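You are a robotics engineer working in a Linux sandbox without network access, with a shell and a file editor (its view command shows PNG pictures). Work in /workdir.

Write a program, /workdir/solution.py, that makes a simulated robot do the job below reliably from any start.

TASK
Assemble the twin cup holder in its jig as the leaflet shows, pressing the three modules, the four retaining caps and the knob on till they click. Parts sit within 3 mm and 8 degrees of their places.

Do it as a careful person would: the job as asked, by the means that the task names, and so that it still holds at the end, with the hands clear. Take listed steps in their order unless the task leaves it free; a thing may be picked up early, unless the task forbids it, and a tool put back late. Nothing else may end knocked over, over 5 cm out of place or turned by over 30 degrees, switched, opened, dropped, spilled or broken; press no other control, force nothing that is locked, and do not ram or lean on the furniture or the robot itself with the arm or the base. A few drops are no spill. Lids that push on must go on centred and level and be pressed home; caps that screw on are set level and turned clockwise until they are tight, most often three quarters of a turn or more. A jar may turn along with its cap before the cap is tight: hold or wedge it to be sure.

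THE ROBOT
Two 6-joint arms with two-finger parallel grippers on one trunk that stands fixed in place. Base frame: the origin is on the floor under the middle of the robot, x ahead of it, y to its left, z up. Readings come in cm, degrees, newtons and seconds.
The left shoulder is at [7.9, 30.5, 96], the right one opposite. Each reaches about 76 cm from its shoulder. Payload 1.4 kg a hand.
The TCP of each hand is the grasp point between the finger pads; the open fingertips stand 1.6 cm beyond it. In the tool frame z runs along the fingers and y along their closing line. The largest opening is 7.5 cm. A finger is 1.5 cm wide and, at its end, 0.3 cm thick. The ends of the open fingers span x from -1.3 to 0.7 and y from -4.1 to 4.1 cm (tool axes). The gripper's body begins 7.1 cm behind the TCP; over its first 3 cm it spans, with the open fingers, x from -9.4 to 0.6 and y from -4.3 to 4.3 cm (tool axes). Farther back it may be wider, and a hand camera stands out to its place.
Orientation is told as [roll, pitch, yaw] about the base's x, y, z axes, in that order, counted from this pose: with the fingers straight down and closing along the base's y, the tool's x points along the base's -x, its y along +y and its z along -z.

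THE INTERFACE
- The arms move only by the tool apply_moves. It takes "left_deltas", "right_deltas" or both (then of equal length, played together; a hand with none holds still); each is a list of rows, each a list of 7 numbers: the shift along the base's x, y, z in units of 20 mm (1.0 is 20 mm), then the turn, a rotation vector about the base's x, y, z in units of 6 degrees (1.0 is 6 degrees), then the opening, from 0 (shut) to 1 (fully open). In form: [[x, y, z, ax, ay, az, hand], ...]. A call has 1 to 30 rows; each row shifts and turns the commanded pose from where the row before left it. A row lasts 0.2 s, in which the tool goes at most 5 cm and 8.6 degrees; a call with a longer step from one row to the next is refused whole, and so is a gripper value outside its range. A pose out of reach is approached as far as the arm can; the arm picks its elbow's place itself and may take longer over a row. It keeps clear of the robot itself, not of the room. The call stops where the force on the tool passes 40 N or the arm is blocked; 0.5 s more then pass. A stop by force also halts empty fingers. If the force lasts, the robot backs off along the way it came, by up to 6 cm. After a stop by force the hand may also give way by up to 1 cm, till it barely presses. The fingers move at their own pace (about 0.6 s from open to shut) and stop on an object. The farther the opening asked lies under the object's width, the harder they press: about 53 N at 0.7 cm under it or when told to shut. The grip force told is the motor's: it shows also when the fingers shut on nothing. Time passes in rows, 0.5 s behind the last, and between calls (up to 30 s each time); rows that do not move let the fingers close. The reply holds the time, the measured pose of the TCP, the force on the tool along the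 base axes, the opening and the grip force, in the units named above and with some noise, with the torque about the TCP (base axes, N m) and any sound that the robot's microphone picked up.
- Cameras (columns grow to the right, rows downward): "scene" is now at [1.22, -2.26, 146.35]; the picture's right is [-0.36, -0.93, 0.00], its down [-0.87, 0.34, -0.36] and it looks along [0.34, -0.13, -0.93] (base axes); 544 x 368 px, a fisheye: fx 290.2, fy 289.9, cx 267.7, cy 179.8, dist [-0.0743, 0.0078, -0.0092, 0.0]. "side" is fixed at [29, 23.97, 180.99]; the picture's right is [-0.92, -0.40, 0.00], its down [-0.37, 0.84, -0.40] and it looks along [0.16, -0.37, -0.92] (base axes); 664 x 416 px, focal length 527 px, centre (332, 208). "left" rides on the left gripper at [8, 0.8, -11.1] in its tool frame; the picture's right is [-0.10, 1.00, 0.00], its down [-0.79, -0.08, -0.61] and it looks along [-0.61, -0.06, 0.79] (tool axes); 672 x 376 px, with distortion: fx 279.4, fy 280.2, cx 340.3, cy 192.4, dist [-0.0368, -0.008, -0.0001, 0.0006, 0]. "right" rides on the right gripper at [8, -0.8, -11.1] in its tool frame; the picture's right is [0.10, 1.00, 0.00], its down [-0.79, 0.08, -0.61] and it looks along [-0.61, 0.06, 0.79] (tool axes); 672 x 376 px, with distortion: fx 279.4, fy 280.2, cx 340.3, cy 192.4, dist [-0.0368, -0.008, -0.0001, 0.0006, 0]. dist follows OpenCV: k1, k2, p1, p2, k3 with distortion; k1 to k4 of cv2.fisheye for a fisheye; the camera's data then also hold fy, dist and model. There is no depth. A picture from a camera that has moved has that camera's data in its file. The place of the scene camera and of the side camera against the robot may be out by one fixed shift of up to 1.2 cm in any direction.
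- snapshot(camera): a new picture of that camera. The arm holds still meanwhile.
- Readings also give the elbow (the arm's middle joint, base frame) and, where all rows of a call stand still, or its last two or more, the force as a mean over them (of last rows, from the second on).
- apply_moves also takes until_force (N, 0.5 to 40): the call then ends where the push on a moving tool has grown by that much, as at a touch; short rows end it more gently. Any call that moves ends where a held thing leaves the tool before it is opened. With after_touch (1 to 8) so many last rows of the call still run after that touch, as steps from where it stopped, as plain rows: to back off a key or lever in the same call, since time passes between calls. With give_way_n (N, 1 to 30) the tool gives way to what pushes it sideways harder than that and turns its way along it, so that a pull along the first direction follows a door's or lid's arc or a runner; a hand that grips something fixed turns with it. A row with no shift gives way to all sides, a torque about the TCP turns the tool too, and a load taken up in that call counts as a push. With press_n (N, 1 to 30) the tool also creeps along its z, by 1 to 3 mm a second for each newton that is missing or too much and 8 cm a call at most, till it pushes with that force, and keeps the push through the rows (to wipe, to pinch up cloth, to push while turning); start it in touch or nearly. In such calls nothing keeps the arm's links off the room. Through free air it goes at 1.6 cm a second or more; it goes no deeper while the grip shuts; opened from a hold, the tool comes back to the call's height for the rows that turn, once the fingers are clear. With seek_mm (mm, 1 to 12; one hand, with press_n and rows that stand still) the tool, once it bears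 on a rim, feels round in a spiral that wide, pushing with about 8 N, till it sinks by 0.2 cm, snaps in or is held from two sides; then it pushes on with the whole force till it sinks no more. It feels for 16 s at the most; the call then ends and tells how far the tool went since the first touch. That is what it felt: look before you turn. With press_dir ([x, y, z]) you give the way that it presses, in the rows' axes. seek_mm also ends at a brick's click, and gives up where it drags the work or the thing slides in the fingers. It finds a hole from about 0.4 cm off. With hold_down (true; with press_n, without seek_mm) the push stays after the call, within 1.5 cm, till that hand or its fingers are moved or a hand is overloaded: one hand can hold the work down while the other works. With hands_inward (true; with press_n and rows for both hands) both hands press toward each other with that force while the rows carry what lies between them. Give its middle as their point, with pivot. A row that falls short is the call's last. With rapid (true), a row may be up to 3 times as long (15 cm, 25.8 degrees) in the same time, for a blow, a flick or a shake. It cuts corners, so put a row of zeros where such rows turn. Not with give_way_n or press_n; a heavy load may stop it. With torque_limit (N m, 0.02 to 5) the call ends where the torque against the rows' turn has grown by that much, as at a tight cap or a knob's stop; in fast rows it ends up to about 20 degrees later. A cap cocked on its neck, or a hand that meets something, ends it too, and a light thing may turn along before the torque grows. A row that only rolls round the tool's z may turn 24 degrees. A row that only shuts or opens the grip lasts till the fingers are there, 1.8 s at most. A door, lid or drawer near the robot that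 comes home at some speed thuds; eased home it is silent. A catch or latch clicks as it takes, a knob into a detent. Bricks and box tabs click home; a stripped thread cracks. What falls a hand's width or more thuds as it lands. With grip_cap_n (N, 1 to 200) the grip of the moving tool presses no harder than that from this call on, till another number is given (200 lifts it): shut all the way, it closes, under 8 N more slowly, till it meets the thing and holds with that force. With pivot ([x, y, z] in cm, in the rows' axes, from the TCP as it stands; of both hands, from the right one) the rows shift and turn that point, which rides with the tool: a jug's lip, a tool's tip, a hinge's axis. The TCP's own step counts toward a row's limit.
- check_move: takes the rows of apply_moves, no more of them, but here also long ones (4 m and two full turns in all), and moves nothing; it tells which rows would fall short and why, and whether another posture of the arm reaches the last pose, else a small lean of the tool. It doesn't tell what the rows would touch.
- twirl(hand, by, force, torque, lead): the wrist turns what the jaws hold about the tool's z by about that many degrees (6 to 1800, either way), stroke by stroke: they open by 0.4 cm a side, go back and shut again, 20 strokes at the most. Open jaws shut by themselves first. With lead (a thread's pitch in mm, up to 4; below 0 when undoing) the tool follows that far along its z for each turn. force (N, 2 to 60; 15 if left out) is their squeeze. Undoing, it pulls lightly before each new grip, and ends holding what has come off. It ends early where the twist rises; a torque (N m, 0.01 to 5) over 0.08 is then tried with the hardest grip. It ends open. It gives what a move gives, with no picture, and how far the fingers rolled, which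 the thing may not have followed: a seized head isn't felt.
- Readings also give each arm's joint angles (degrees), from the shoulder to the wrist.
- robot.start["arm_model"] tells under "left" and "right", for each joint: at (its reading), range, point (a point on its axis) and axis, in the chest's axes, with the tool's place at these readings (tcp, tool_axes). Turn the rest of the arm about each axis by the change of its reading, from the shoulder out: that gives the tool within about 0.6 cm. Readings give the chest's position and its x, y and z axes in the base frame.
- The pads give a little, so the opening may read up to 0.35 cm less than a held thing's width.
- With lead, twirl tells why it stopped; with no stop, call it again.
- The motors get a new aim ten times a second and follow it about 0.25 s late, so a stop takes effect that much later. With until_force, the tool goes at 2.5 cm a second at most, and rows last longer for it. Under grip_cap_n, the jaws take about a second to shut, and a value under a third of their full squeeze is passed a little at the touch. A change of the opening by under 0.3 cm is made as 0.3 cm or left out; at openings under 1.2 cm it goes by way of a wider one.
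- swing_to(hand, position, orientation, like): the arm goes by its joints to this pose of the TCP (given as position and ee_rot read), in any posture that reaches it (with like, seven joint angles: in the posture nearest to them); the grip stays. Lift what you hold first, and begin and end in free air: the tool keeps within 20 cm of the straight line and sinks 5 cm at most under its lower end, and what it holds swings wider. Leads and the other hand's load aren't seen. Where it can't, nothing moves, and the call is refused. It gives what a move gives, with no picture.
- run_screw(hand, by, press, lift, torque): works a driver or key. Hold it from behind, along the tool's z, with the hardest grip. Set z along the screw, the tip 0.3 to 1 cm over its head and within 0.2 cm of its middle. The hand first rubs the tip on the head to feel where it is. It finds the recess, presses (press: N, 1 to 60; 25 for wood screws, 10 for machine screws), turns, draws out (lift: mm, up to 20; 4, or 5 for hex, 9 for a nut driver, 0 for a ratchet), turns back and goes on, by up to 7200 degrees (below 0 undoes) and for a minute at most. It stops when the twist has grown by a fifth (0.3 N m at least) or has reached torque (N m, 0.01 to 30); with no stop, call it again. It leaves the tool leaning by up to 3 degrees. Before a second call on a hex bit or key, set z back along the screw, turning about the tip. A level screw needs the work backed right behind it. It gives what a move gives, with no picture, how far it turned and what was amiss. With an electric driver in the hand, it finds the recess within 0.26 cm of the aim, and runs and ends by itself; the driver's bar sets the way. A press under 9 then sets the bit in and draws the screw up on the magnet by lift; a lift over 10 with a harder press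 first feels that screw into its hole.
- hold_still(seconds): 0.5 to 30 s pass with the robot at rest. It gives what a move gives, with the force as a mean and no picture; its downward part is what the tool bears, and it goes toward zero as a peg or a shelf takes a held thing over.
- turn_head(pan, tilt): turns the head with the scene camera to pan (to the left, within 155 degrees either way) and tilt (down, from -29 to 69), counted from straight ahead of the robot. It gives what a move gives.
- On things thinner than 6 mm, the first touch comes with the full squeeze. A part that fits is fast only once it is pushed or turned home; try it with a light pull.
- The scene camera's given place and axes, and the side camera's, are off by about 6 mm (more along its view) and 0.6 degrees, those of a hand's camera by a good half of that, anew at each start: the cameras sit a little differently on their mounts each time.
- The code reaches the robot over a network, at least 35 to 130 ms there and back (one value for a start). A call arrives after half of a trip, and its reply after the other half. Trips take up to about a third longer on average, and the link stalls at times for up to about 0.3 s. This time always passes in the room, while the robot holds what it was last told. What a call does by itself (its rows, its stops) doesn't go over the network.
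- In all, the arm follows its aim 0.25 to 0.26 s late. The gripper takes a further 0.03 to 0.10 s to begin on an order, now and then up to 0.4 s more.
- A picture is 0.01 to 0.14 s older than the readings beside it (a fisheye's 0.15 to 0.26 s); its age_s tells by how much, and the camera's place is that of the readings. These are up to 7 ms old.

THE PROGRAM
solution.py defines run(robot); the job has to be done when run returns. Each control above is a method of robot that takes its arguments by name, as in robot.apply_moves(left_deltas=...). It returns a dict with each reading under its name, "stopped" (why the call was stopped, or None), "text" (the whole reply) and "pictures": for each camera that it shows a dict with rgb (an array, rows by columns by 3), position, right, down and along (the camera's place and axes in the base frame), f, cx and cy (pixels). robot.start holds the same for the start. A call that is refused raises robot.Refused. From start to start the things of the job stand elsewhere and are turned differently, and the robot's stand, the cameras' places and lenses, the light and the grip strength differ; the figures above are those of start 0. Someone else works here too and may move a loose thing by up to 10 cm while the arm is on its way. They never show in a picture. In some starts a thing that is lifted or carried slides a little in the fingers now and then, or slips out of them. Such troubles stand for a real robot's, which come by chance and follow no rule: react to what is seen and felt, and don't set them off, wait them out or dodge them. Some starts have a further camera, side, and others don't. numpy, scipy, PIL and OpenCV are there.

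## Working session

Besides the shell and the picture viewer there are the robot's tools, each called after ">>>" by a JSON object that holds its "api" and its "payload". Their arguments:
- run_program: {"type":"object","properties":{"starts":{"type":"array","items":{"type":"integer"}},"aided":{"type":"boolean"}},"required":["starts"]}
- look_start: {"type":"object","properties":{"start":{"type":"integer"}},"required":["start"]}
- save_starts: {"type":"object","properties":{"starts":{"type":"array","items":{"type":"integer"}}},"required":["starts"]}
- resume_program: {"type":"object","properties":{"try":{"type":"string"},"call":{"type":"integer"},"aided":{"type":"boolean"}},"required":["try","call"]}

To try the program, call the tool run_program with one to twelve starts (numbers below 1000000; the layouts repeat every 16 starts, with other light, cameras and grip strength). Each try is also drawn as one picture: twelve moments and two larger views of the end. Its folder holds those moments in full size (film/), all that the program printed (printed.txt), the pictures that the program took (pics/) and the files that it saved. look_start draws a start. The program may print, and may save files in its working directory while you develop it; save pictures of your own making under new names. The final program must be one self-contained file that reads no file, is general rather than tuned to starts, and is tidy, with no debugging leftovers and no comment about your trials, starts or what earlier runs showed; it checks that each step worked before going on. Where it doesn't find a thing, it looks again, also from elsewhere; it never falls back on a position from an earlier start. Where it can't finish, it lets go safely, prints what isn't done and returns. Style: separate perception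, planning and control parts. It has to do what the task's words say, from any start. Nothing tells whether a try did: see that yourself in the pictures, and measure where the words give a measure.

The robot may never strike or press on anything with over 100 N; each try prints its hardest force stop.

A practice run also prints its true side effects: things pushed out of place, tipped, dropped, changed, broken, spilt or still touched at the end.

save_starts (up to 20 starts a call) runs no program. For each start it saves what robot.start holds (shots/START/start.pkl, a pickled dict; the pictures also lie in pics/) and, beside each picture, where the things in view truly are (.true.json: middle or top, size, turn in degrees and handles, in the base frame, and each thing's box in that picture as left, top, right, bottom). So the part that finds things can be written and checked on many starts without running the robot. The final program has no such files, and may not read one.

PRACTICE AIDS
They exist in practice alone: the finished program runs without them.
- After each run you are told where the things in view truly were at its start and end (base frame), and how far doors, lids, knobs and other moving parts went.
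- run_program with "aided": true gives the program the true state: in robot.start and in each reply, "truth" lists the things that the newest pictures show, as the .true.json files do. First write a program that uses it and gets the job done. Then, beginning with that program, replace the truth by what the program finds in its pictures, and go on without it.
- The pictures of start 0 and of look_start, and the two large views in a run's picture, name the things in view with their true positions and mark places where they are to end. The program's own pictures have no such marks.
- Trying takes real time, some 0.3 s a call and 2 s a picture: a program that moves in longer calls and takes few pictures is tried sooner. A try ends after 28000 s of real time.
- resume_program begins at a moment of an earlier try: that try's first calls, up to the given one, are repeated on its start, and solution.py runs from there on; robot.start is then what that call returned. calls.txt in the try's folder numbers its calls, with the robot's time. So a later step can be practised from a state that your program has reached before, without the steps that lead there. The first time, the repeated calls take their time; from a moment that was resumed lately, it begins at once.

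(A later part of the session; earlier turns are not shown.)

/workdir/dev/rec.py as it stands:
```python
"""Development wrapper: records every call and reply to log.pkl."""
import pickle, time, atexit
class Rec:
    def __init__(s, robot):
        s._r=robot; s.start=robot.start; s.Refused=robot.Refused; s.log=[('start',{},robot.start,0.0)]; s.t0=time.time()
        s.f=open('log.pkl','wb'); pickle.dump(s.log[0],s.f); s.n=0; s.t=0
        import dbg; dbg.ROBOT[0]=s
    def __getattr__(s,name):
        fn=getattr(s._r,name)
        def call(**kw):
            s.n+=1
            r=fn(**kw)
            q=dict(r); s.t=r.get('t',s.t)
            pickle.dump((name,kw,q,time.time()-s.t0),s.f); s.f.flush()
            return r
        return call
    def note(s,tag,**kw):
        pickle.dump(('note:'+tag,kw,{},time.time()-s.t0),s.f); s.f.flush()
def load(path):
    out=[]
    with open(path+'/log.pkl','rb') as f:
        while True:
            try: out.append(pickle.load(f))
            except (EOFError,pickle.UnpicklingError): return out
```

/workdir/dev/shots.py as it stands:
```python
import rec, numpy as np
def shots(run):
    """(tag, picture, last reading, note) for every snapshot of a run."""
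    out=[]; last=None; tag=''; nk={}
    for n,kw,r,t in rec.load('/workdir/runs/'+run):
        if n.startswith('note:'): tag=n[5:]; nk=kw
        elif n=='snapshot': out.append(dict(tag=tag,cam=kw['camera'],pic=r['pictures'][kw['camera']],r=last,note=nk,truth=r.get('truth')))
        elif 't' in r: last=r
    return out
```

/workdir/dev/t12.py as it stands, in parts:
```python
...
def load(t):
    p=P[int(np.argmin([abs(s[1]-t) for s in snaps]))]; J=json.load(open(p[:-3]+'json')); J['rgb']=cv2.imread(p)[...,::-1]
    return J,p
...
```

>>> {"api": "run_program", "payload": {"starts": [420,421,422,423,424,425,426,427,428,429], "aided": false}}

```text
start 420: the program ran to its end; ended at 1693 s after 1001 calls; force stops 1, the hardest at 40 N; side effects: none; picture: runs/033_start420/film.png
truly, at the start (base frame, cm): blue well mat middle [40.1, 29.2, 74.4], turned -177.0 degrees; white light ring middle [71.4, 8.9, 74.4], turned -94.0 degrees; blue well mat middle [38.0, 7.5, 74.4], turned 142.0 degrees; white light ring middle [67.1, -31.0, 74.4], turned 5.0 degrees; orange grip finger middle [49.8, 23.2, 75.4], turned -38.0 degrees; orange grip finger middle [68.7, 19.1, 75.4], turned -178.0 degrees; orange grip finger middle [74.2, 17.4, 75.4], turned 16.0 degrees; orange grip finger middle [55.0, 35.8, 75.4], turned 118.0 degrees; orange grip finger middle [54.8, 22.4, 75.4], turned -66.0 degrees; orange grip finger middle [59.2, 12.6, 75.4], turned -116.0 degrees; black trim bezel middle [66.4, -11.0, 74.4], turned 75.0 degrees; black charger module middle [35.5, -3.0, 75.0], turned 148.0 degrees; yellow lamp module middle [47.7, -27.6, 74.7], turned 93.0 degrees; green dimmer module middle [59.0, -33.2, 74.9], turned 94.0 degrees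; silver dimmer knob middle [49.4, -36.4, 74.7], turned -2.0 degrees; white retaining cap middle [40.1, -13.1, 74.6], turned 90.0 degrees
truly, at the end (base frame, cm): blue well mat middle [50.3, -1.8, 75.3], turned 90.0 degrees; white light ring middle [50.3, -1.8, 80.4], turned 113.0 degrees; blue well mat middle [50.4, -13.2, 75.3], turned 90.0 degrees; white light ring middle [50.5, -13.1, 80.4], turned 25.0 degrees; orange grip finger middle [46.2, -13.2, 79.3], turned -180.0 degrees; orange grip finger middle [50.5, -17.5, 79.3], turned -89.0 degrees; orange grip finger middle [54.8, -13.2, 79.3], turned 0.0 degrees; orange grip finger middle [54.7, -1.8, 79.3], turned 0.0 degrees; orange grip finger middle [50.5, 2.5, 79.3], turned 90.0 degrees; orange grip finger middle [46.2, -1.8, 79.3], turned 180.0 degrees; black trim bezel middle [50.4, -7.4, 81.2], turned -90.0 degrees; black charger module middle [46.5, -7.5, 79.9], turned 90.0 degrees; yellow lamp module middle [50.5, -7.5, 79.3], turned 90.0 degrees; green dimmer module middle [54.5, -7.5, 80.2], turned -180.0 degrees; silver dimmer knob middle [54.5, -7.5, 82.5], turned 52.0 degrees; white retaining cap middle [46.1, -17.5, 82.3], turned -132.0 degrees
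The cup holder is assembled.

start 421: the program ran to its end; ended at 1572 s after 1003 calls; force stops 0; side effects: none; picture: runs/033_start421/film.png
truly, at the start (base frame, cm): blue well mat middle [37.2, -23.5, 74.4], turned -62.0 degrees; white light ring middle [66.8, 10.4, 74.4], turned -88.0 degrees; blue well mat middle [79.1, 15.6, 74.4], turned 156.0 degrees; white light ring middle [68.7, -38.1, 74.4], turned 156.0 degrees; orange grip finger middle [71.4, 19.4, 75.4], turned 69.0 degrees; orange grip finger middle [47.8, 1.7, 75.4], turned -8.0 degrees; orange grip finger middle [52.1, 9.4, 75.4], turned 137.0 degrees; orange grip finger middle [40.3, 11.5, 75.4], turned -95.0 degrees; orange grip finger middle [51.8, 28.2, 75.4], turned 139.0 degrees; orange grip finger middle [46.0, 12.3, 75.4], turned -112.0 degrees; black trim bezel middle [68.9, -12.0, 74.4], turned -86.0 degrees; black charger module middle [51.6, -32.6, 75.0], turned -48.0 degrees; yellow lamp module middle [53.5, -39.8, 74.7], turned 68.0 degrees; green dimmer module middle [45.6, -31.8, 74.9], turned 124.0 degrees; silver dimmer knob middle [57.8, -30.3, 74.7], turned 120.0 degrees; white retaining cap middle [38.0, -9.4, 74.6], turned -24.0 degrees
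truly, at the end (base frame, cm): blue well mat middle [50.3, -18.3, 75.3], turned -90.0 degrees; white light ring middle [50.5, -6.8, 80.4], turned 139.0 degrees; blue well mat middle [50.4, -6.9, 75.3], turned 91.0 degrees; white light ring middle [50.4, -18.2, 80.4], turned -80.0 degrees; orange grip finger middle [54.7, -6.9, 79.3], turned 0.0 degrees; orange grip finger middle [50.4, -2.6, 79.3], turned 90.0 degrees; orange grip finger middle [46.2, -6.9, 79.3], turned -180.0 degrees; orange grip finger middle [50.4, -22.5, 79.3], turned -90.0 degrees; orange grip finger middle [54.7, -18.2, 79.3], turned 0.0 degrees; orange grip finger middle [46.2, -18.3, 79.3], turned 179.0 degrees; black trim bezel middle [50.5, -12.6, 81.2], turned -90.0 degrees; black charger module middle [46.4, -12.5, 79.9], turned 90.0 degrees; yellow lamp module middle [50.4, -12.5, 79.3], turned -90.0 degrees; green dimmer module middle [54.5, -12.5, 80.2], turned 180.0 degrees; silver dimmer knob middle [54.5, -12.5, 82.5], turned 135.0 degrees; white retaining cap middle [46.1, -2.5, 82.3], turned 69.0 degrees
The cup holder is assembled.

start 422: the program ran to its end; ended at 1789 s after 1078 calls; force stops 0; side effects: none; picture: runs/033_start422/film.png
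truly, at the start (base frame, cm): blue well mat middle [39.7, 9.4, 74.4], turned 21.0 degrees; white light ring middle [63.9, 6.7, 74.4], turned -122.0 degrees; blue well mat middle [54.1, 21.6, 74.4], turned -161.0 degrees; white light ring middle [67.9, -38.9, 74.4], turned -164.0 degrees; orange grip finger middle [44.5, 24.5, 75.4], turned -53.0 degrees; orange grip finger middle [79.3, 16.4, 75.4], turned -174.0 degrees; orange grip finger middle [56.7, 29.3, 75.4], turned 147.0 degrees; orange grip finger middle [47.8, 7.2, 75.4], turned -16.0 degrees; orange grip finger middle [54.6, 13.8, 75.4], turned -83.0 degrees; orange grip finger middle [72.5, 16.5, 75.4], turned 11.0 degrees; black trim bezel middle [66.1, -14.0, 74.4], turned -96.0 degrees; black charger module middle [39.6, -10.3, 75.0], turned 28.0 degrees; yellow lamp module middle [41.6, -31.4, 74.7], turned 120.0 degrees; green dimmer module middle [51.4, -37.1, 74.9], turned -135.0 degrees; silver dimmer knob middle [37.8, -26.5, 74.7], turned 71.0 degrees; white retaining cap middle [49.5, -26.8, 74.6], turned -178.0 degrees
truly, at the end (base frame, cm): blue well mat middle [50.5, -6.9, 75.3], turned -91.0 degrees; white light ring middle [50.5, -6.9, 80.4], turned -134.0 degrees; blue well mat middle [50.5, -18.2, 75.3], turned -90.0 degrees; white light ring middle [50.5, -18.2, 80.4], turned -153.0 degrees; orange grip finger middle [54.7, -18.3, 79.3], turned 1.0 degrees; orange grip finger middle [50.5, -2.6, 79.3], turned 91.0 degrees; orange grip finger middle [54.8, -6.9, 79.3], turned -1.0 degrees; orange grip finger middle [46.3, -6.9, 79.3], turned 180.0 degrees; orange grip finger middle [46.2, -18.3, 79.3], turned 179.0 degrees; orange grip finger middle [50.4, -22.5, 79.3],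 turned -90.0 degrees; black trim bezel middle [50.4, -12.6, 81.2], turned -90.0 degrees; black charger module middle [46.5, -12.5, 79.9], turned 90.0 degrees; yellow lamp module middle [50.5, -12.5, 79.3], turned -90.0 degrees; green dimmer module middle [54.5, -12.5, 80.2], turned -180.0 degrees; silver dimmer knob middle [54.5, -12.5, 82.5], turned -66.0 degrees; white retaining cap middle [46.1, -2.5, 82.3], turned 110.0 degrees
The cup holder is assembled.

start 423: the program ran to its end; ended at 1564 s after 935 calls; force stops 1, the hardest at 40 N; side effects: none; picture: runs/033_start423/film.png
truly, at the start (base frame, cm): blue well mat middle [41.3, 16.8, 74.4], turned -113.0 degrees; white light ring middle [69.3, 8.4, 74.4], turned -116.0 degrees; blue well mat middle [57.1, 8.5, 74.4], turned -117.0 degrees; white light ring middle [59.0, -34.3, 74.4], turned -175.0 degrees; orange grip finger middle [43.0, 3.7, 75.4], turned -81.0 degrees; orange grip finger middle [41.0, 25.5, 75.4], turned -8.0 degrees; orange grip finger middle [56.4, 23.0, 75.4], turned 99.0 degrees; orange grip finger middle [35.7, 4.8, 75.4], turned -138.0 degrees; orange grip finger middle [56.9, 16.7, 75.4], turned 127.0 degrees; orange grip finger middle [74.3, 17.9, 75.4], turned -137.0 degrees; black trim bezel middle [70.1, -14.3, 74.4], turned -91.0 degrees; black charger module middle [50.3, -38.8, 75.0], turned 140.0 degrees; yellow lamp module middle [65.0, -43.5, 74.7], turned 145.0 degrees; green dimmer module middle [47.8, -28.3, 74.9], turned 157.0 degrees; silver dimmer knob middle [39.6, -23.4, 74.7], turned 148.0 degrees; white retaining cap middle [56.2, -27.1, 74.6], turned -100.0 degrees
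truly, at the end (base frame, cm): blue well mat middle [50.5, -18.3, 75.3], turned 93.0 degrees; white light ring middle [50.4, -6.8, 80.4], turned 88.0 degrees; blue well mat middle [50.3, -6.9, 75.3], turned 90.0 degrees; white light ring middle [50.4, -18.2, 80.4], turned -175.0 degrees; orange grip finger middle [46.2, -6.9, 79.3], turned -180.0 degrees; orange grip finger middle [54.7, -6.8, 79.3], turned 0.0 degrees; orange grip finger middle [50.5, -22.5, 79.3], turned -90.0 degrees; orange grip finger middle [46.2, -18.3, 79.3], turned -180.0 degrees; orange grip finger middle [50.4, -2.6, 79.3], turned 90.0 degrees; orange grip finger middle [54.8, -18.2, 79.3], turned 1.0 degrees; black trim bezel middle [50.4, -12.6, 81.2], turned -90.0 degrees; black charger module middle [46.5, -12.5, 79.9], turned 90.0 degrees; yellow lamp module middle [50.5, -12.5, 79.3], turned -90.0 degrees; green dimmer module middle [54.5, -12.5, 80.2], turned -180.0 degrees; silver dimmer knob middle [54.5, -12.5, 82.5], turned 174.0 degrees; white retaining cap middle [54.9, -22.5, 82.3], turned 125.0 degrees
The cup holder is assembled.

start 424: the program ran to its end; ended at 1571 s after 967 calls; force stops 1, the hardest at 40 N; side effects: none; picture: runs/033_start424/film.png
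truly, at the start (base frame, cm): blue well mat middle [38.6, 7.1, 74.4], turned -65.0 degrees; white light ring middle [69.1, 10.1, 74.4], turned -169.0 degrees; blue well mat middle [55.7, 7.1, 74.4], turned -65.0 degrees; white light ring middle [69.0, -32.9, 74.4], turned -81.0 degrees; orange grip finger middle [41.7, -13.2, 75.4], turned 95.0 degrees; orange grip finger middle [36.0, -0.4, 75.4], turned -2.0 degrees; orange grip finger middle [39.1, 15.0, 75.4], turned 7.0 degrees; orange grip finger middle [58.9, 18.2, 75.4], turned 16.0 degrees; orange grip finger middle [54.6, 24.2, 75.4], turned 57.0 degrees; orange grip finger middle [53.5, 17.5, 75.4], turned -11.0 degrees; black trim bezel middle [67.1, -13.2, 74.4], turned -98.0 degrees; black charger module middle [49.9, -33.4, 75.0], turned 29.0 degrees; yellow lamp module middle [76.8, -42.1, 74.7], turned -16.0 degrees; green dimmer module middle [45.2, -40.3, 74.9], turned -177.0 degrees; silver dimmer knob middle [57.2, -33.3, 74.7], turned -70.0 degrees; white retaining cap middle [35.7, -27.4, 74.6], turned 17.0 degrees
truly, at the end (base frame, cm): blue well mat middle [50.4, -6.9, 75.3], turned -89.0 degrees; white light ring middle [50.4, -6.8, 80.4], turned 34.0 degrees; blue well mat middle [50.4, -18.2, 75.3], turned -90.0 degrees; white light ring middle [50.4, -18.2, 80.4], turned -6.0 degrees; orange grip finger middle [46.2, -18.3, 79.3], turned 180.0 degrees; orange grip finger middle [50.4, -22.5, 79.3], turned -90.0 degrees; orange grip finger middle [46.2, -6.9, 79.3], turned 180.0 degrees; orange grip finger middle [50.5, -2.7, 79.3], turned 90.0 degrees; orange grip finger middle [54.7, -6.9, 79.3], turned 0.0 degrees; orange grip finger middle [54.7, -18.3, 79.3], turned 0.0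 degrees; black trim bezel middle [50.5, -12.6, 81.2], turned -90.0 degrees; black charger module middle [46.5, -12.6, 79.9], turned -90.0 degrees; yellow lamp module middle [50.5, -12.6, 79.3], turned 90.0 degrees; green dimmer module middle [54.5, -12.6, 80.2], turned 180.0 degrees; silver dimmer knob middle [54.5, -12.6, 82.5], turned -168.0 degrees; white retaining cap middle [54.9, -22.6, 82.3], turned -26.0 degrees
The cup holder is assembled.

start 425: the program ran to its end; ended at 1548 s after 940 calls; force stops 0; side effects: none; picture: runs/033_start425/film.png
truly, at the start (base frame, cm): blue well mat middle [41.7, 28.4, 74.4], turned -108.0 degrees; white light ring middle [63.3, 11.9, 74.4], turned -108.0 degrees; blue well mat middle [51.3, 5.7, 74.4], turned -81.0 degrees; white light ring middle [68.7, -41.0, 74.4], turned -107.0 degrees; orange grip finger middle [43.7, 15.0, 75.4], turned -116.0 degrees; orange grip finger middle [72.2, 14.7, 75.4], turned -94.0 degrees; orange grip finger middle [35.6, -3.9, 75.4], turned 40.0 degrees; orange grip finger middle [41.6, 8.5, 75.4], turned 21.0 degrees; orange grip finger middle [49.9, 18.9, 75.4], turned -27.0 degrees; orange grip finger middle [69.1, 21.0, 75.4], turned -127.0 degrees; black trim bezel middle [67.1, -10.7, 74.4], turned -89.0 degrees; black charger module middle [37.6, -23.0, 75.0], turned 110.0 degrees; yellow lamp module middle [55.0, -34.1, 74.7], turned -10.0 degrees; green dimmer module middle [38.7, -17.0, 74.9], turned -122.0 degrees; silver dimmer knob middle [38.8, -11.7, 74.7], turned -23.0 degrees; white retaining cap middle [73.4, -27.5, 74.6], turned 120.0 degrees
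truly, at the end (base frame, cm): blue well mat middle [50.3, -18.3, 75.3], turned 91.0 degrees; white light ring middle [50.6, -6.9, 80.4], turned -109.0 degrees; blue well mat middle [50.4, -6.9, 75.3], turned -91.0 degrees; white light ring middle [50.4, -18.1, 80.4], turned -23.0 degrees; orange grip finger middle [46.2, -18.2, 79.3], turned 179.0 degrees; orange grip finger middle [54.7, -18.3, 79.3], turned 0.0 degrees; orange grip finger middle [46.3, -6.8, 79.3], turned 179.0 degrees; orange grip finger middle [50.6, -2.6, 79.3], turned 90.0 degrees; orange grip finger middle [50.4, -22.5, 79.3], turned -91.0 degrees; orange grip finger middle [54.8, -6.9, 79.3], turned 0.0 degrees; black trim bezel middle [50.4, -12.6, 81.2], turned -90.0 degrees; black charger module middle [46.5, -12.5, 79.9], turned 90.0 degrees; yellow lamp module middle [50.5, -12.5, 79.3], turned -90.0 degrees; green dimmer module middle [54.5, -12.6, 80.2], turned 90.0 degrees; silver dimmer knob middle [54.6, -12.6, 82.5], turned 159.0 degrees; white retaining cap middle [46.2, -2.5, 82.3], turned -137.0 degrees
The cup holder is assembled.

start 426: the program ran to its end; ended at 1646 s after 987 calls; force stops 0; side effects: none; picture: runs/033_start426/film.png
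truly, at the start (base frame, cm): blue well mat middle [47.5, 2.4, 74.4], turned 110.0 degrees; white light ring middle [68.3, -4.7, 74.4], turned -99.0 degrees; blue well mat middle [57.3, -2.5, 74.4], turned -90.0 degrees; white light ring middle [71.4, -43.2, 74.4], turned -94.0 degrees; orange grip finger middle [39.7, 4.2, 75.4], turned -148.0 degrees; orange grip finger middle [42.1, -6.3, 75.4], turned 132.0 degrees; orange grip finger middle [65.4, 9.3, 75.4], turned -82.0 degrees; orange grip finger middle [36.3, -1.3, 75.4], turned 26.0 degrees; orange grip finger middle [50.5, 12.4, 75.4], turned 178.0 degrees; orange grip finger middle [35.2, 11.0, 75.4], turned -127.0 degrees; black trim bezel middle [68.7, -22.8, 74.4], turned -91.0 degrees; black charger module middle [46.7, -44.4, 75.0], turned 113.0 degrees; yellow lamp module middle [62.2, -40.2, 74.7], turned -171.0 degrees; green dimmer module middle [41.7, -50.8, 74.9], turned -10.0 degrees; silver dimmer knob middle [38.0, -41.1, 74.7], turned 168.0 degrees; white retaining cap middle [60.7, -55.3, 74.6], turned 118.0 degrees
truly, at the end (base frame, cm): blue well mat middle [50.4, -28.2, 75.3], turned 90.0 degrees; white light ring middle [50.4, -16.9, 80.4], turned 120.0 degrees; blue well mat middle [50.4, -16.9, 75.3], turned -89.0 degrees; white light ring middle [50.5, -28.2, 80.4], turned -149.0 degrees; orange grip finger middle [46.2, -16.9, 79.3], turned -180.0 degrees; orange grip finger middle [50.5, -12.6, 79.3], turned 90.0 degrees; orange grip finger middle [54.7, -16.8, 79.3], turned 0.0 degrees; orange grip finger middle [54.7, -28.2, 79.3], turned 0.0 degrees; orange grip finger middle [46.2, -28.3, 79.3], turned -180.0 degrees; orange grip finger middle [50.5, -32.5, 79.3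], turned -90.0 degrees; black trim bezel middle [50.6, -22.6, 81.2], turned -90.0 degrees; black charger module middle [46.5, -22.6, 79.9], turned -90.0 degrees; yellow lamp module middle [50.5, -22.6, 79.3], turned -90.0 degrees; green dimmer module middle [54.5, -22.6, 80.2], turned 180.0 degrees; silver dimmer knob middle [54.5, -22.5, 82.5], turned 108.0 degrees; white retaining cap middle [46.1, -12.6, 82.3], turned -60.0 degrees
The cup holder is assembled.

start 427: the program ran to its end; ended at 1571 s after 967 calls; force stops 0; side effects: none; picture: runs/033_start427/film.png
truly, at the start (base frame, cm): blue well mat middle [55.3, 13.5, 74.4], turned 7.0 degrees; white light ring middle [68.1, 5.7, 74.4], turned 178.0 degrees; blue well mat middle [36.5, -18.6, 74.4], turned 113.0 degrees; white light ring middle [67.5, -37.3, 74.4], turned 60.0 degrees; orange grip finger middle [57.3, 3.5, 75.4], turned -29.0 degrees; orange grip finger middle [39.8, -8.0, 75.4], turned 154.0 degrees; orange grip finger middle [74.0, 15.7, 75.4], turned -23.0 degrees; orange grip finger middle [35.2, -3.9, 75.4], turned -128.0 degrees; orange grip finger middle [60.0, 26.3, 75.4], turned -4.0 degrees; orange grip finger middle [38.0, 8.0, 75.4], turned -144.0 degrees; black trim bezel middle [68.4, -12.6, 74.4], turned -86.0 degrees; black charger module middle [37.0, -33.8, 75.0], turned -58.0 degrees; yellow lamp module middle [35.4, -26.5, 74.7], turned -167.0 degrees; green dimmer module middle [44.1, -38.9, 74.9], turned -85.0 degrees; silver dimmer knob middle [50.8, -31.1, 74.7], turned -82.0 degrees; white retaining cap middle [35.0, -44.4, 74.6], turned 19.0 degrees
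truly, at the end (base frame, cm): blue well mat middle [50.4, -6.9, 75.3], turned -87.0 degrees; white light ring middle [50.4, -6.9, 80.4], turned 41.0 degrees; blue well mat middle [50.4, -18.3, 75.3], turned 90.0 degrees; white light ring middle [50.4, -18.3, 80.4], turned 59.0 degrees; orange grip finger middle [50.4, -22.5, 79.3], turned -90.0 degrees; orange grip finger middle [46.2, -6.9, 79.3], turned -180.0 degrees; orange grip finger middle [54.7, -18.3, 79.3], turned 0.0 degrees; orange grip finger middle [46.2, -18.3, 79.3], turned -180.0 degrees; orange grip finger middle [54.7, -6.9, 79.3], turned 0.0 degrees; orange grip finger middle [50.4, -2.6, 79.3], turned 90.0 degrees; black trim bezel middle [50.4, -12.6, 81.2], turned -90.0 degrees; black charger module middle [46.5, -12.6, 79.9], turned -90.0 degrees; yellow lamp module middle [50.5, -12.6, 79.3], turned -90.0 degrees; green dimmer module middle [54.5, -12.6, 80.2], turned 180.0 degrees; silver dimmer knob middle [54.5, -12.6, 82.5], turned 157.0 degrees; white retaining cap middle [54.9, -2.6, 82.3], turned 142.0 degrees
The cup holder is assembled.

start 428: the program ran to its end; ended at 1621 s after 946 calls; force stops 0; side effects: none; picture: runs/033_start428/film.png
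truly, at the start (base frame, cm): blue well mat middle [38.0, -17.8, 74.4], turned 104.0 degrees; white light ring middle [68.2, 9.1, 74.4], turned -98.0 degrees; blue well mat middle [40.1, 6.5, 74.4], turned 23.0 degrees; white light ring middle [59.6, -32.5, 74.4], turned -104.0 degrees; orange grip finger middle [45.4, 21.3, 75.4], turned -150.0 degrees; orange grip finger middle [35.0, 13.6, 75.4], turned 174.0 degrees; orange grip finger middle [56.8, 4.3, 75.4], turned 111.0 degrees; orange grip finger middle [50.0, 8.2, 75.4], turned -141.0 degrees; orange grip finger middle [52.8, 20.8, 75.4], turned -131.0 degrees; orange grip finger middle [59.7, 17.9, 75.4], turned 50.0 degrees; black trim bezel middle [67.0, -12.5, 74.4], turned -90.0 degrees; black charger module middle [76.3, -42.1, 75.0], turned -175.0 degrees; yellow lamp module middle [39.1, -35.4, 74.7], turned 51.0 degrees; green dimmer module middle [59.7, -42.4, 74.9], turned -147.0 degrees; silver dimmer knob middle [49.5, -31.1, 74.7], turned 63.0 degrees; white retaining cap middle [53.2, -43.7, 74.6], turned -12.0 degrees
truly, at the end (base frame, cm): blue well mat middle [50.4, -18.3, 75.3], turned 90.0 degrees; white light ring middle [50.5, -6.8, 80.4], turned 121.0 degrees; blue well mat middle [50.4, -6.9, 75.3], turned -90.0 degrees; white light ring middle [50.4, -18.2, 80.4], turned -104.0 degrees; orange grip finger middle [54.7, -6.9, 79.3], turned 0.0 degrees; orange grip finger middle [46.2, -18.3, 79.3], turned 180.0 degrees; orange grip finger middle [46.2, -6.8, 79.3], turned 180.0 degrees; orange grip finger middle [50.5, -2.5, 79.3], turned 89.0 degrees; orange grip finger middle [54.7, -18.2, 79.3], turned 0.0 degrees; orange grip finger middle [50.4, -22.5, 79.3], turned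 -90.0 degrees; black trim bezel middle [50.4, -12.6, 81.2], turned -90.0 degrees; black charger module middle [46.4, -12.5, 79.9], turned 90.0 degrees; yellow lamp module middle [50.4, -12.5, 79.3], turned -90.0 degrees; green dimmer module middle [54.5, -12.5, 80.2], turned 180.0 degrees; silver dimmer knob middle [54.5, -12.5, 82.5], turned -73.0 degrees; white retaining cap middle [54.9, -2.5, 82.3], turned 43.0 degrees
The cup holder is assembled.

start 429: the program ran to its end; ended at 1387 s after 859 calls; force stops 0; side effects: none; picture: runs/033_start429/film.png
truly, at the start (base frame, cm): blue well mat middle [43.1, 5.4, 74.4], turned -12.0 degrees; white light ring middle [59.3, 12.9, 74.4], turned -27.0 degrees; blue well mat middle [46.8, 24.8, 74.4], turned 41.0 degrees; white light ring middle [59.0, -34.1, 74.4], turned 14.0 degrees; orange grip finger middle [73.6, 10.0, 75.4], turned -179.0 degrees; orange grip finger middle [40.7, -18.4, 75.4], turned -147.0 degrees; orange grip finger middle [34.8, 18.3, 75.4], turned -94.0 degrees; orange grip finger middle [41.3, -1.5, 75.4], turned 87.0 degrees; orange grip finger middle [35.8, 10.2, 75.4], turned 128.0 degrees; orange grip finger middle [52.4, 4.0, 75.4], turned -43.0 degrees; black trim bezel middle [65.1, -8.5, 74.4], turned -88.0 degrees; black charger module middle [35.4, -22.9, 75.0], turned 29.0 degrees; yellow lamp module middle [68.3, -40.5, 74.7], turned -73.0 degrees; green dimmer module middle [55.7, -42.4, 74.9], turned -8.0 degrees; silver dimmer knob middle [37.0, -35.9, 74.7], turned -117.0 degrees; white retaining cap middle [48.5, -30.4, 74.6], turned 14.0 degrees
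truly, at the end (base frame, cm): blue well mat middle [50.4, -6.9, 75.3], turned -91.0 degrees; white light ring middle [50.5, -6.9, 80.4], turned -43.0 degrees; blue well mat middle [50.4, -18.3, 75.3], turned 89.0 degrees; white light ring middle [50.3, -18.2, 80.4], turned 19.0 degrees; orange grip finger middle [54.7, -18.2, 79.3], turned 0.0 degrees; orange grip finger middle [46.2, -18.2, 79.3], turned 180.0 degrees; orange grip finger middle [54.7, -6.8, 79.3], turned 0.0 degrees; orange grip finger middle [46.2, -6.8, 79.3], turned 180.0 degrees; orange grip finger middle [50.5, -2.6, 79.3], turned 91.0 degrees; orange grip finger middle [50.4, -22.5, 79.3], turned -90.0 degrees; black trim bezel middle [50.4, -12.6, 81.2], turned -90.0 degrees; black charger module middle [46.4, -12.5, 79.9], turned 90.0 degrees; yellow lamp module middle [50.4, -12.5, 79.3], turned -90.0 degrees; green dimmer module middle [54.5, -12.5, 80.2], turned 180.0 degrees; silver dimmer knob middle [54.5, -12.5, 82.5], turned -166.0 degrees; white retaining cap middle [46.0, -22.5, 82.3], turned 5.0 degrees
The cup holder is assembled.
```

```bash
cd /workdir/dev; sed -n '/^UPRIGHT_PROFILE/,$p' src/30_parts.py | cut -c1-130 | sed -n 1,215p
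```

```text
UPRIGHT_PROFILE = pose(rot(0, 90))      # lets a prism's outline stand in the x-z plane


def well_outline(side):
    half = [(3.673, 0.447), (4.055, 0.447), (4.055, 0.933), (5.445, 0.933)]
    pocket = np.array([(x, -y) for x, y in half] + half[::-1])
    pieces = []
    for angle in (0, 90, 180, 270):
        flat = rot(2, angle)[:2, :2]
        pieces.append(pocket @ flat.T if angle in POCKET_ANGLES[side] else flat[:, :1].T * WELL_RADIUS)
        pieces.append(arc(WELL_RADIUS, angle + 12, angle + 78))
    return np.vstack(pieces) + (side * WELL_X, 0)


def housing_shape():
    outline = rounded(11.6, 5.9, 1.2)
    holes = [well_outline(-1), well_outline(1), rectangle(-0.735, 0.735, -1.035, 1.035),
             rectangle(-0.93, 0.93, 3.07, 4.93), rectangle(-1.24, 1.24, -5.04, -2.96)]
    wells = [circle(WELL_RADIUS, (x, 0)) for x in (-WELL_X, WELL_X)]
    floor = TABLE_Z - HOUSING_TOP
    prisms = [Prism(outline, -POCKET_DEPTH, 0, "grey", holes, spacing=0.25),
              Prism(outline, -WELL_DEPTH, -POCKET_DEPTH, "grey", wells),
              Prism(outline, floor, -WELL_DEPTH, "grey"),
              Prism(rectangle(-JIG_PLATE[0], JIG_PLATE[0], -JIG_PLATE[1], JIG_PLATE[1]), floor, floor + 0.3, "grey")]
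    for place in POSTS:
        prisms += [Prism(circle(0.68, place), 0, 0.8, "grey"), Prism(circle(0.3, place), 0.8, 2.5, "grey")]
    for x, angle in itertools.product((-WELL_X, WELL_X), (45, 135, 225, 315)):
        prisms.append(Prism(rectangle(4.42, 4.67, -0.35, 0.35), 0, 0.4, "grey", frame=pose(rot(2, angle), (x, 0, 0))))
    return Stencil(*prisms)


def mat_shape():
    half_moon = arc(2.46, -78, 78)
    return Shape(Prism(circle(3.55), 0, 0.9, "blue", [half_moon, -half_moon], bevel=0.2))


def finger_shape():
    body = [(-0.65, 0), (0.65, 0), (0.65, 2.05), (0.15, 2.05), (0.15, 2.86), (-0.65, 2.86)]
    return Shape(Prism(body, -0.9, 0.9, "orange", frame=UPRIGHT_PROFILE),
                 Prism(circle(0.92, (0.75, 1.03), 30), -0.39, 0.39, "dark", frame=UPRIGHT_PROFILE))


def dimmer_shape():
    return Shape(Prism(rectangle(-0.9, 0.9, -0.9, 0.9), 0, 2.86, "green", bevel=0.1),
                 Prism(circle(0.29), 2.86, 4.55, "plain"))


def lamp_shape():
    return Shape(Prism(rectangle(-0.7, 0.7, -1.0, 1.0), 0, 2.86, "yellow", bevel=0.1),
                 Prism(rectangle(-0.71, 0.71, -0.27, 0.27), 2.1, 2.58, "plain"))


def charger_shape():
    return Shape(Prism(rectangle(-1.2, 1.2, -1.0, 1.0), 0, 3.99, "dark", bevel=0.1),
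                 Prism(rectangle(-1.16, 1.16, -0.96, 0.96), 3.95, 4.0, "blue", [rectangle(-0.95, 0.95, -0.75, 0.75)]))


def ring_shape():
    return Shape(Prism(circle(4.35), 0, 0.8, "plain", [circle(3.75)], bevel=0.1))


def bezel_shape():
    holes = [circle(3.85, (x, 0)) for x in (-WELL_X, WELL_X)] + [circle(0.42, place) for place in POSTS]
    holes += [circle(0.5, (0, 4)), rectangle(-1.32, 1.32, -5.12, -2.88)]
    return Shape(Prism(rounded(11.6, 5.9, 1.2), 0, 0.8, "dark", holes, bevel=0.24, spacing=0.25))


def cap_shape():
    return Shape(Prism(circle(0.79), 0, 1.2, "plain", bevel=0.1, spacing=0.15))


def knob_shape():
    return Shape(Prism(circle(1.01), 0, 1.55, "plain", bevel=0.1, spacing=0.15))


@dataclass
class Grip:
    """A way to pinch a part: the closing direction, the width, the point between the pads, and its drawback.

    Flat parts are pinched as low as the table allows, whatever the height of that point.
    """
    axis: np.ndarray
    width: float
    point: tuple
    cost: float = 0.0


@dataclass(eq=False)
class Kind:
    """A kind of part: its shape, its places in the housing, how it can lie and where it can be gripped."""
    name: str
    shape: Shape
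    places: list
    folds: int          # its symmetry about z; 0 if it is round
    downs: list         # the directions in its frame that point down when it lies stably, upright first
    grips: list
    entry: float        # how far above its place it first meets the housing
    spare: float = 0.0  # how far above its place it may be let go
    clicks: bool = False
    corners: tuple = ()     # the corners (signs of x and y) that may go first into its pocket

    def __post_init__(self):
        self.colour, self.height = self.shape.prisms[0].colour, self.shape.vertices[:, 2].max()
        self.flat = self.height < 1
        self.module, self.stud = self.clicks and self.folds > 0, self.clicks and not self.folds
        self.two_faced = self.module or self.name == "bezel"     # it looks much the same the other way round
        self.symmetries = pose(rot(2, np.arange(0, 360, 360 / (self.folds or 24))))
        self.rests = []
        for down in self.downs:
            axis = np.cross(down, -Z_AXIS)
            lying = turn(90 * axis if axis.any() else 180 * X_AXIS * (down[2] > 0))
            middle = lying @ self.shape.centre
            self.rests.append(pose(lying, (-middle[0], -middle[1], TABLE_Z - (self.shape.vertices @ lying[2]).min())))

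    def lying(self, rest, yaw, place):
        """Its pose on the table in one of its rests, with its middle over a place."""
        return pose(rot(2, yaw), (place[0], place[1], 0)) @ self.rests[rest]

    def _toward(self, signs):
        return np.r_[signs, 0] / (1 if self.folds else np.sqrt(2))

    def corner(self, signs):
        """A lower corner of its body or, if it is round, the point of its lower rim that lies that way."""
        body = self.shape.prisms[0]
        return self._toward(signs) * (body.vertices().max(0) - body.bevel / 2)

    def tilted(self, signs, share=1.0):
        """The turn about a lower corner that leaves that corner lowest, in its own frame."""
        corner, swing = self.corner(signs), np.cross(Z_AXIS, self._toward(signs)) * CORNER_TILT
        return shift(*corner) @ pose(turn(swing * share)) @ shift(*-corner)

    def yaws(self, rest, step):
        """The unlike turns that it can have in one of its rests."""
        if not self.downs[rest][2]:
            return np.arange(0, 360, step)
        return np.arange(0, 360 / self.folds, step) if self.folds else np.zeros(1)


def kinds_of_parts():
    """The kinds of parts by name, in the order of the leaflet."""
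    x, y, z = np.eye(3)
    corners = tuple(itertools.product((-1, 1), repeat=2))
    pockets = [pose(rot(2, angle), (side * WELL_X, 0, -POCKET_DEPTH)) @ pose(rot(2, 180), (4.75, 0, 0))
               for side, angles in POCKET_ANGLES.items() for angle in angles]

    def rim(angles, radius, width, cost, centre=(0, 0, 0)):
        return [Grip(rot(2, angle) @ x, width, rot(2, angle) @ x * radius + centre, cost) for angle in angles]

    def askew(grip, angles):
        """The grip with its closing line tilted about x, which lets the hand lean across a web."""
        return [Grip(rot(0, angle) @ grip.axis, grip.width, grip.point, grip.cost + abs(angle) / 6) for angle in angles]

    def tall(axis, width, heights):
        return [Grip(axis, width, (0, 0, height), cost) for height, cost in zip(heights, (0.6, 0.3, 0, 0.3))]

    def ends(length, x=0.0, cost=1.0):
        return [Grip(z, length, (x, 0, length / 2), cost)]

    def stubby(width, heights):
        return [Grip(x, width, (0, 0, height), cost) for height, cost in zip(heights, (0, 0.5, 2))]

    webs = [Grip(x, 3.74, (0, 0, 0))]
    for u in (-1, 1):
        webs.append(Grip(x, 2.07, (10.565 * u, 0, 0), 3.5))
        for v in (-1, 1):
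            webs += askew(Grip(y, 2.15, (WELL_X * u, 4.865 * v, 0), 3.0), (0, -6 * v, -12 * v))

    kinds = [
        Kind("mat", mat_shape(), [shift(s * WELL_X, 0, -WELL_DEPTH) for s in (-1, 1)], 2, [-z],
             [Grip(x, 1.04, (0, 0, 0)), *rim((-50, -25, 0, 25, 50), 3.0, 1.1, 0.5)], WELL_DEPTH, 1.5),
        Kind("grip finger", finger_shape(), pockets, 1, [-z, -x, y, -y, z],
             [Grip(y, 1.8, (-0.2, 0, 2.6), 0.6), Grip(y, 1.8, (-0.1, 0, 2.2), 0.2), Grip(y, 1.8, (0, 0, 1.75)),
              Grip(y, 1.8, (0, 0, 1.0), 0.3), Grip(x, 0.8, (-0.25, 0, 2.6), 0.8), Grip(x, 0.8, (-0.25, 0, 2.8), 1.3),
              *ends(2.86, -0.2)],
             POCKET_DEPTH, 1.0, False, corners[:2]),
        Kind("dimmer", dimmer_shape(), [shift(0, 4, -POCKET_DEPTH)], 4, [-z, x],
             tall(x, 1.8, (2.6, 2.25, 1.75, 0.9)) + ends(4.55, cost=6.0), POCKET_DEPTH, 1.0, True, corners),
        Kind("lamp", lamp_shape(), [shift(0, 0, -POCKET_DEPTH)], 2, [-z, x, y, z],
             tall(x, 1.4, (2.6, 2.25, 1.75, 0.9)) + tall(y, 2.0, (2.6, 2.25, 1.75, 0.9)) + ends(2.86),
             POCKET_DEPTH, 1.0, True, corners),
        Kind("charger", charger_shape(), [shift(0, -4, -POCKET_DEPTH)], 2, [-z, y, x, z],
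             tall(x, 2.4, (3.5, 2.9, 2.0, 0.9)) + tall(y, 2.0, (3.5, 2.9, 2.0, 0.9)) + ends(4.0),
             POCKET_DEPTH, 1.0, True, corners),
        # The four tabs round a ring's place lie on the axes of its frame, like the walls of a pocket.
        Kind("ring", ring_shape(), [pose(rot(2, 45), (s * WELL_X, 0, 0)) for s in (-1, 1)], 0, [-z],
             rim([0], 4.05, 0.6, 0.0), 0.4, corners=corners),
        Kind("bezel", bezel_shape(), [shift(z=0.8)], 1, [-z], webs, 1.7),
        Kind("cap", cap_shape(), [shift(*place, 1.6) for place in POSTS], 0, [-z, z, x],
             stubby(1.6, (0.75, 0.95, 0.4)), 0.9, clicks=True),
        Kind("knob", knob_shape(), [shift(0, 4, 1.7)], 0, [-z, z, x],
             stubby(2.1, (0.85, 1.2, 0.5)), 0.8, clicks=True)]
    return {kind.name: kind for kind in kinds}


HOUSING = housing_shape()
KINDS = kinds_of_parts()
LARGEST_FIRST = sorted(KINDS.values(), key=lambda kind: -kind.shape.radius)


@cache
def cover_shape(capped):
    """The fitted bezel as one body with the caps that sit in these places."""
    bezel, cap = KINDS["bezel"], KINDS["cap"]
    frames = [inverse(bezel.places[0]) @ cap.places[place] for place in capped]
    caps = [Prism(cap.shape.prisms[0].loops[0], 0, cap.height, "plain", frame=frame, spacing=0.08) for frame in frames]
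    return Lid(*bezel.shape.prisms, *caps)
```

```bash
cd /workdir/dev; cat proof.py; ls /workdir/runs/033_start425 /workdir/runs/033_start425/film; ls /workdir/runs/033_start425/pics | tail -5; ls /workdir/runs/033_start425/pics | wc -l; cat /workdir/runs/033_start*/printed.txt
```

```text
"""python proof.py RUN: per try, the housing before the bezel goes on, and the end."""
import sys,glob,re,cv2,numpy as np
tiles=[]
for d in sorted(glob.glob(f'/workdir/runs/{sys.argv[1]}_start*')):
    P=sorted([p for p in glob.glob(d+'/pics/*.png') if 'left' in p or 'right' in p],key=lambda p:int(re.findall(r'(\d+)_\w+\.png',p)[0]))
    best=None
    for k,p in enumerate(P):
        if k<0.55*len(P): continue
        im=cv2.imread(p); h,s,v=cv2.split(cv2.cvtColor(im,cv2.COLOR_BGR2HSV))
        o=((h>3)&(h<17)&(s>120)&(v>70)).astype(np.uint8); g=((h>50)&(h<85)&(s>70)&(v>40)).sum(); y=((h>21)&(h<34)&(s>110)&(v>80)).sum()
        n,l,st,c=cv2.connectedComponentsWithStats(cv2.morphologyEx(o,cv2.MORPH_CLOSE,np.ones((7,7),np.uint8)))
        big=st[1:,4]>40
        if big.sum()<1: continue
        sc=min(big.sum(),6)+(g>30)+(y>30)+k/len(P)
        if best is None or sc>best[0]: best=(sc,im,c[1:][big].mean(0),p)
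    im,c=best[1],best[2]; x=int(np.clip(c[0]-190,0,672-380)); y=int(np.clip(c[1]-130,0,376-260))
    a=cv2.resize(im[y:y+260,x:x+380],(322,220))
    e=cv2.imread(sorted(glob.glob(d+'/film/11_*.png'))[0]); g=cv2.GaussianBlur(e,(0,0),2)
    h,s,v=cv2.split(cv2.cvtColor(e,cv2.COLOR_BGR2HSV)); b=((h>98)&(h<120)&(s>90)&(v>30)).astype(np.float32)
    b=cv2.GaussianBlur(b*(cv2.blur((v<60).astype(np.float32),(41,41))),(0,0),14); b[270:]=0; cy,cx=np.unravel_index(b.argmax(),b.shape)
    x=int(np.clip(cx-70,0,e.shape[1]-140)); y=int(np.clip(cy-55,0,e.shape[0]-102))
    t=np.hstack([a,cv2.resize(e[y:y+102,x:x+140],(302,220),interpolation=cv2.INTER_CUBIC)])
    cv2.putText(t,d.split('start')[1],(4,18),0,0.6,(0,0,255),2); tiles.append(t)
if len(tiles)%2: tiles.append(tiles[0]*0)
cv2.imwrite('/tmp/proof.png',np.vstack([np.hstack(tiles[i:i+2]) for i in range(0,len(tiles),2)]))
/workdir/runs/033_start425:
calls.txt
film
film.png
pics
printed.txt
solution.py

/workdir/runs/033_start425/film:
00_0s.png
01_36s.png
02_118s.png
03_174s.png
04_240s.png
05_383s.png
06_526s.png
07_812s.png
08_953s.png
09_1116s.png
10_1378s.png
11_1548s.png
979_right.png
983_right.json
983_right.png
993_right.json
993_right.png
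398
The cup holder is assembled.
The cup holder is assembled.
The cup holder is assembled.
The cup holder is assembled.
The cup holder is assembled.
The cup holder is assembled.
The cup holder is assembled.
The cup holder is assembled.
The cup holder is assembled.
The cup holder is assembled.
```

```bash
cd /workdir/dev; python - <<'E'
from dv import *
import glob
for d in sorted(glob.glob('/workdir/runs/0[12]*_start*')):
    try: L=rec.load(d)
    except Exception as e: continue
    last=None; clicks=0
    for n,kw,r,t in L:
        if not isinstance(r,dict): continue
        h=str(r.get('heard',''))
        clicks+= ('snap' in h or 'click' in h)
        for th in r.get('truth') or []:
            if 'dimmer module' in str(th.get('name',th)): last=th
    if last: print(d[-14:],clicks,{k:v for k,v in last.items() if k not in('box','name')})
E
```

```text
ns/025_start64 8 {'centre': [54.5, -17.5, 80.2], 'size': [1.8, 1.8, 4.6], 'yaw': -180.0, 'tilt': 0, 'foot_top_z': [77.9, 82.6]}
ns/025_start65 8 {'centre': [54.5, -7.6, 80.2], 'size': [1.8, 1.8, 4.6], 'yaw': 179.0, 'tilt': 1, 'foot_top_z': [77.9, 82.6]}
ns/025_start66 8 {'centre': [54.5, -7.5, 80.2], 'size': [1.8, 1.8, 4.6], 'yaw': 180.0, 'tilt': 1, 'foot_top_z': [77.9, 82.6]}
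ns/025_start67 8 {'centre': [54.5, -12.6, 80.2], 'size': [1.8, 1.8, 4.6], 'yaw': 180.0, 'tilt': 1, 'foot_top_z': [77.9, 82.6]}
ns/025_start68 8 {'centre': [54.5, -7.5, 80.2], 'size': [1.8, 1.8, 4.6], 'yaw': -180.0, 'tilt': 1, 'foot_top_z': [77.9, 82.6]}
ns/025_start70 0 {'centre': [51.4, -37.1, 74.9], 'size': [1.8, 1.8, 4.6], 'yaw': -135.0, 'tilt': 90, 'foot_top_z': [74.0, 75.8]}
ns/025_start72 8 {'centre': [54.5, -12.6, 80.2], 'size': [1.8, 1.8, 4.6], 'yaw': 90.0, 'tilt': 1, 'foot_top_z': [77.9, 82.5]}
ns/025_start73 0 {'centre': [38.7, -17.0, 74.9], 'size': [1.8, 1.8, 4.6], 'yaw': -122.0, 'tilt': 90, 'foot_top_z': [74.0, 75.8]}
ns/025_start76 8 {'centre': [54.5, -12.5, 80.2], 'size': [1.8, 1.8, 4.6], 'yaw': 0.0, 'tilt': 0, 'foot_top_z': [77.9, 82.5]}
ns/025_start79 8 {'centre': [54.5, -12.6, 80.2], 'size': [1.8, 1.8, 4.6], 'yaw': 180.0, 'tilt': 0, 'foot_top_z': [77.9, 82.5]}
s/026_start102 0 {'centre': [51.4, -37.1, 74.9], 'size': [1.8, 1.8, 4.6], 'yaw': -135.0, 'tilt': 90, 'foot_top_z': [74.0, 75.8]}
s/026_start118 0 {'centre': [51.4, -37.1, 74.9], 'size': [1.8, 1.8, 4.6], 'yaw': -135.0, 'tilt': 90, 'foot_top_z': [74.0, 75.8]}
s/026_start134 0 {'centre': [51.4, -37.1, 74.9], 'size': [1.8, 1.8, 4.6], 'yaw': -135.0, 'tilt': 90, 'foot_top_z': [74.0, 75.8]}
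s/026_start150 0 {'centre': [51.4, -37.1, 74.9], 'size': [1.8, 1.8, 4.6], 'yaw': -135.0, 'tilt': 90, 'foot_top_z': [74.0, 75.8]}
s/026_start166 0 {'centre': [51.4, -37.1, 74.9], 'size': [1.8, 1.8, 4.6], 'yaw': -135.0, 'tilt': 90, 'foot_top_z': [74.0, 75.8]}
s/026_start182 0 {'centre': [51.4, -37.1, 74.9], 'size': [1.8, 1.8, 4.6], 'yaw': -135.0, 'tilt': 90, 'foot_top_z': [74.0, 75.8]}
ns/026_start80 0 {'centre': [38.2, -29.1, 74.9], 'size': [1.8, 1.8, 4.6], 'yaw': -49.0, 'tilt': 90, 'foot_top_z': [74.0, 75.8]}
ns/026_start81 0 {'centre': [49.6, -25.7, 74.9], 'size': [1.8, 1.8, 4.6], 'yaw': 59.0, 'tilt': 90, 'foot_top_z': [74.0, 75.8]}
ns/026_start85 0 {'centre': [45.6, -31.8, 74.9], 'size': [1.8, 1.8, 4.6], 'yaw': 124.0, 'tilt': 90, 'foot_top_z': [74.0, 75.8]}
ns/026_start86 0 {'centre': [51.4, -37.1, 74.9], 'size': [1.8, 1.8, 4.6], 'yaw': -135.0, 'tilt': 90, 'foot_top_z': [74.0, 75.8]}
s/027_start101 8 {'centre': [54.5, -12.6, 80.2], 'size': [1.8, 1.8, 4.6], 'yaw': 180.0, 'tilt': 0, 'foot_top_z': [77.9, 82.5]}
s/027_start198 8 {'centre': [54.5, -12.5, 80.2], 'size': [1.8, 1.8, 4.6], 'yaw': 90.0, 'tilt': 1, 'foot_top_z': [77.9, 82.6]}
s/027_start214 8 {'centre': [54.5, -12.5, 80.2], 'size': [1.8, 1.8, 4.6], 'yaw': 0.0, 'tilt': 1, 'foot_top_z': [77.9, 82.6]}
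ns/027_start88 8 {'centre': [54.5, -12.6, 80.2], 'size': [1.8, 1.8, 4.6], 'yaw': 90.0, 'tilt': 1, 'foot_top_z': [77.9, 82.5]}
ns/027_start89 8 {'centre': [54.6, -12.6, 80.2], 'size': [1.8, 1.8, 4.6], 'yaw': 90.0, 'tilt': 1, 'foot_top_z': [77.9, 82.6]}
ns/027_start92 8 {'centre': [54.5, -12.5, 80.2], 'size': [1.8, 1.8, 4.6], 'yaw': -180.0, 'tilt': 0, 'foot_top_z': [77.9, 82.5]}
ns/027_start95 8 {'centre': [54.5, -12.5, 80.2], 'size': [1.8, 1.8, 4.6], 'yaw': 180.0, 'tilt': 1, 'foot_top_z': [77.9, 82.5]}
ns/027_start97 0 {'centre': [49.6, -25.7, 74.9], 'size': [1.8, 1.8, 4.6], 'yaw': 59.0, 'tilt': 90, 'foot_top_z': [74.0, 75.8]}
ns/027_start98 8 {'centre': [54.5, -7.5, 80.2], 'size': [1.8, 1.8, 4.6], 'yaw': 180.0, 'tilt': 0, 'foot_top_z': [77.9, 82.6]}
ns/027_start99 8 {'centre': [54.5, -12.5, 80.2], 'size': [1.8, 1.8, 4.6], 'yaw': 90.0, 'tilt': 1, 'foot_top_z': [77.9, 82.6]}
```

```bash
cd /workdir/dev; python proof.py 033; python - <<'E'
import cv2,glob,numpy as np
T=[]
for d in sorted(glob.glob('/workdir/runs/033_start*')):
    e=cv2.imread(sorted(glob.glob(d+'/film/11_*.png'))[0])
    h,s,v=cv2.split(cv2.cvtColor(e,cv2.COLOR_BGR2HSV)); b=((h>98)&(h<120)&(s>90)&(v>30)).astype(np.float32)
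    t=e[:,90:570].copy(); cv2.putText(t,d.split('start')[1],(4,22),0,0.8,(0,0,255),2); T.append(t)
T+= [T[0]*0]*2
cv2.imwrite('/tmp/a.png',np.vstack([np.hstack(T[i:i+4]) for i in range(0,12,4)]))
E
```

```text
(no output)
```

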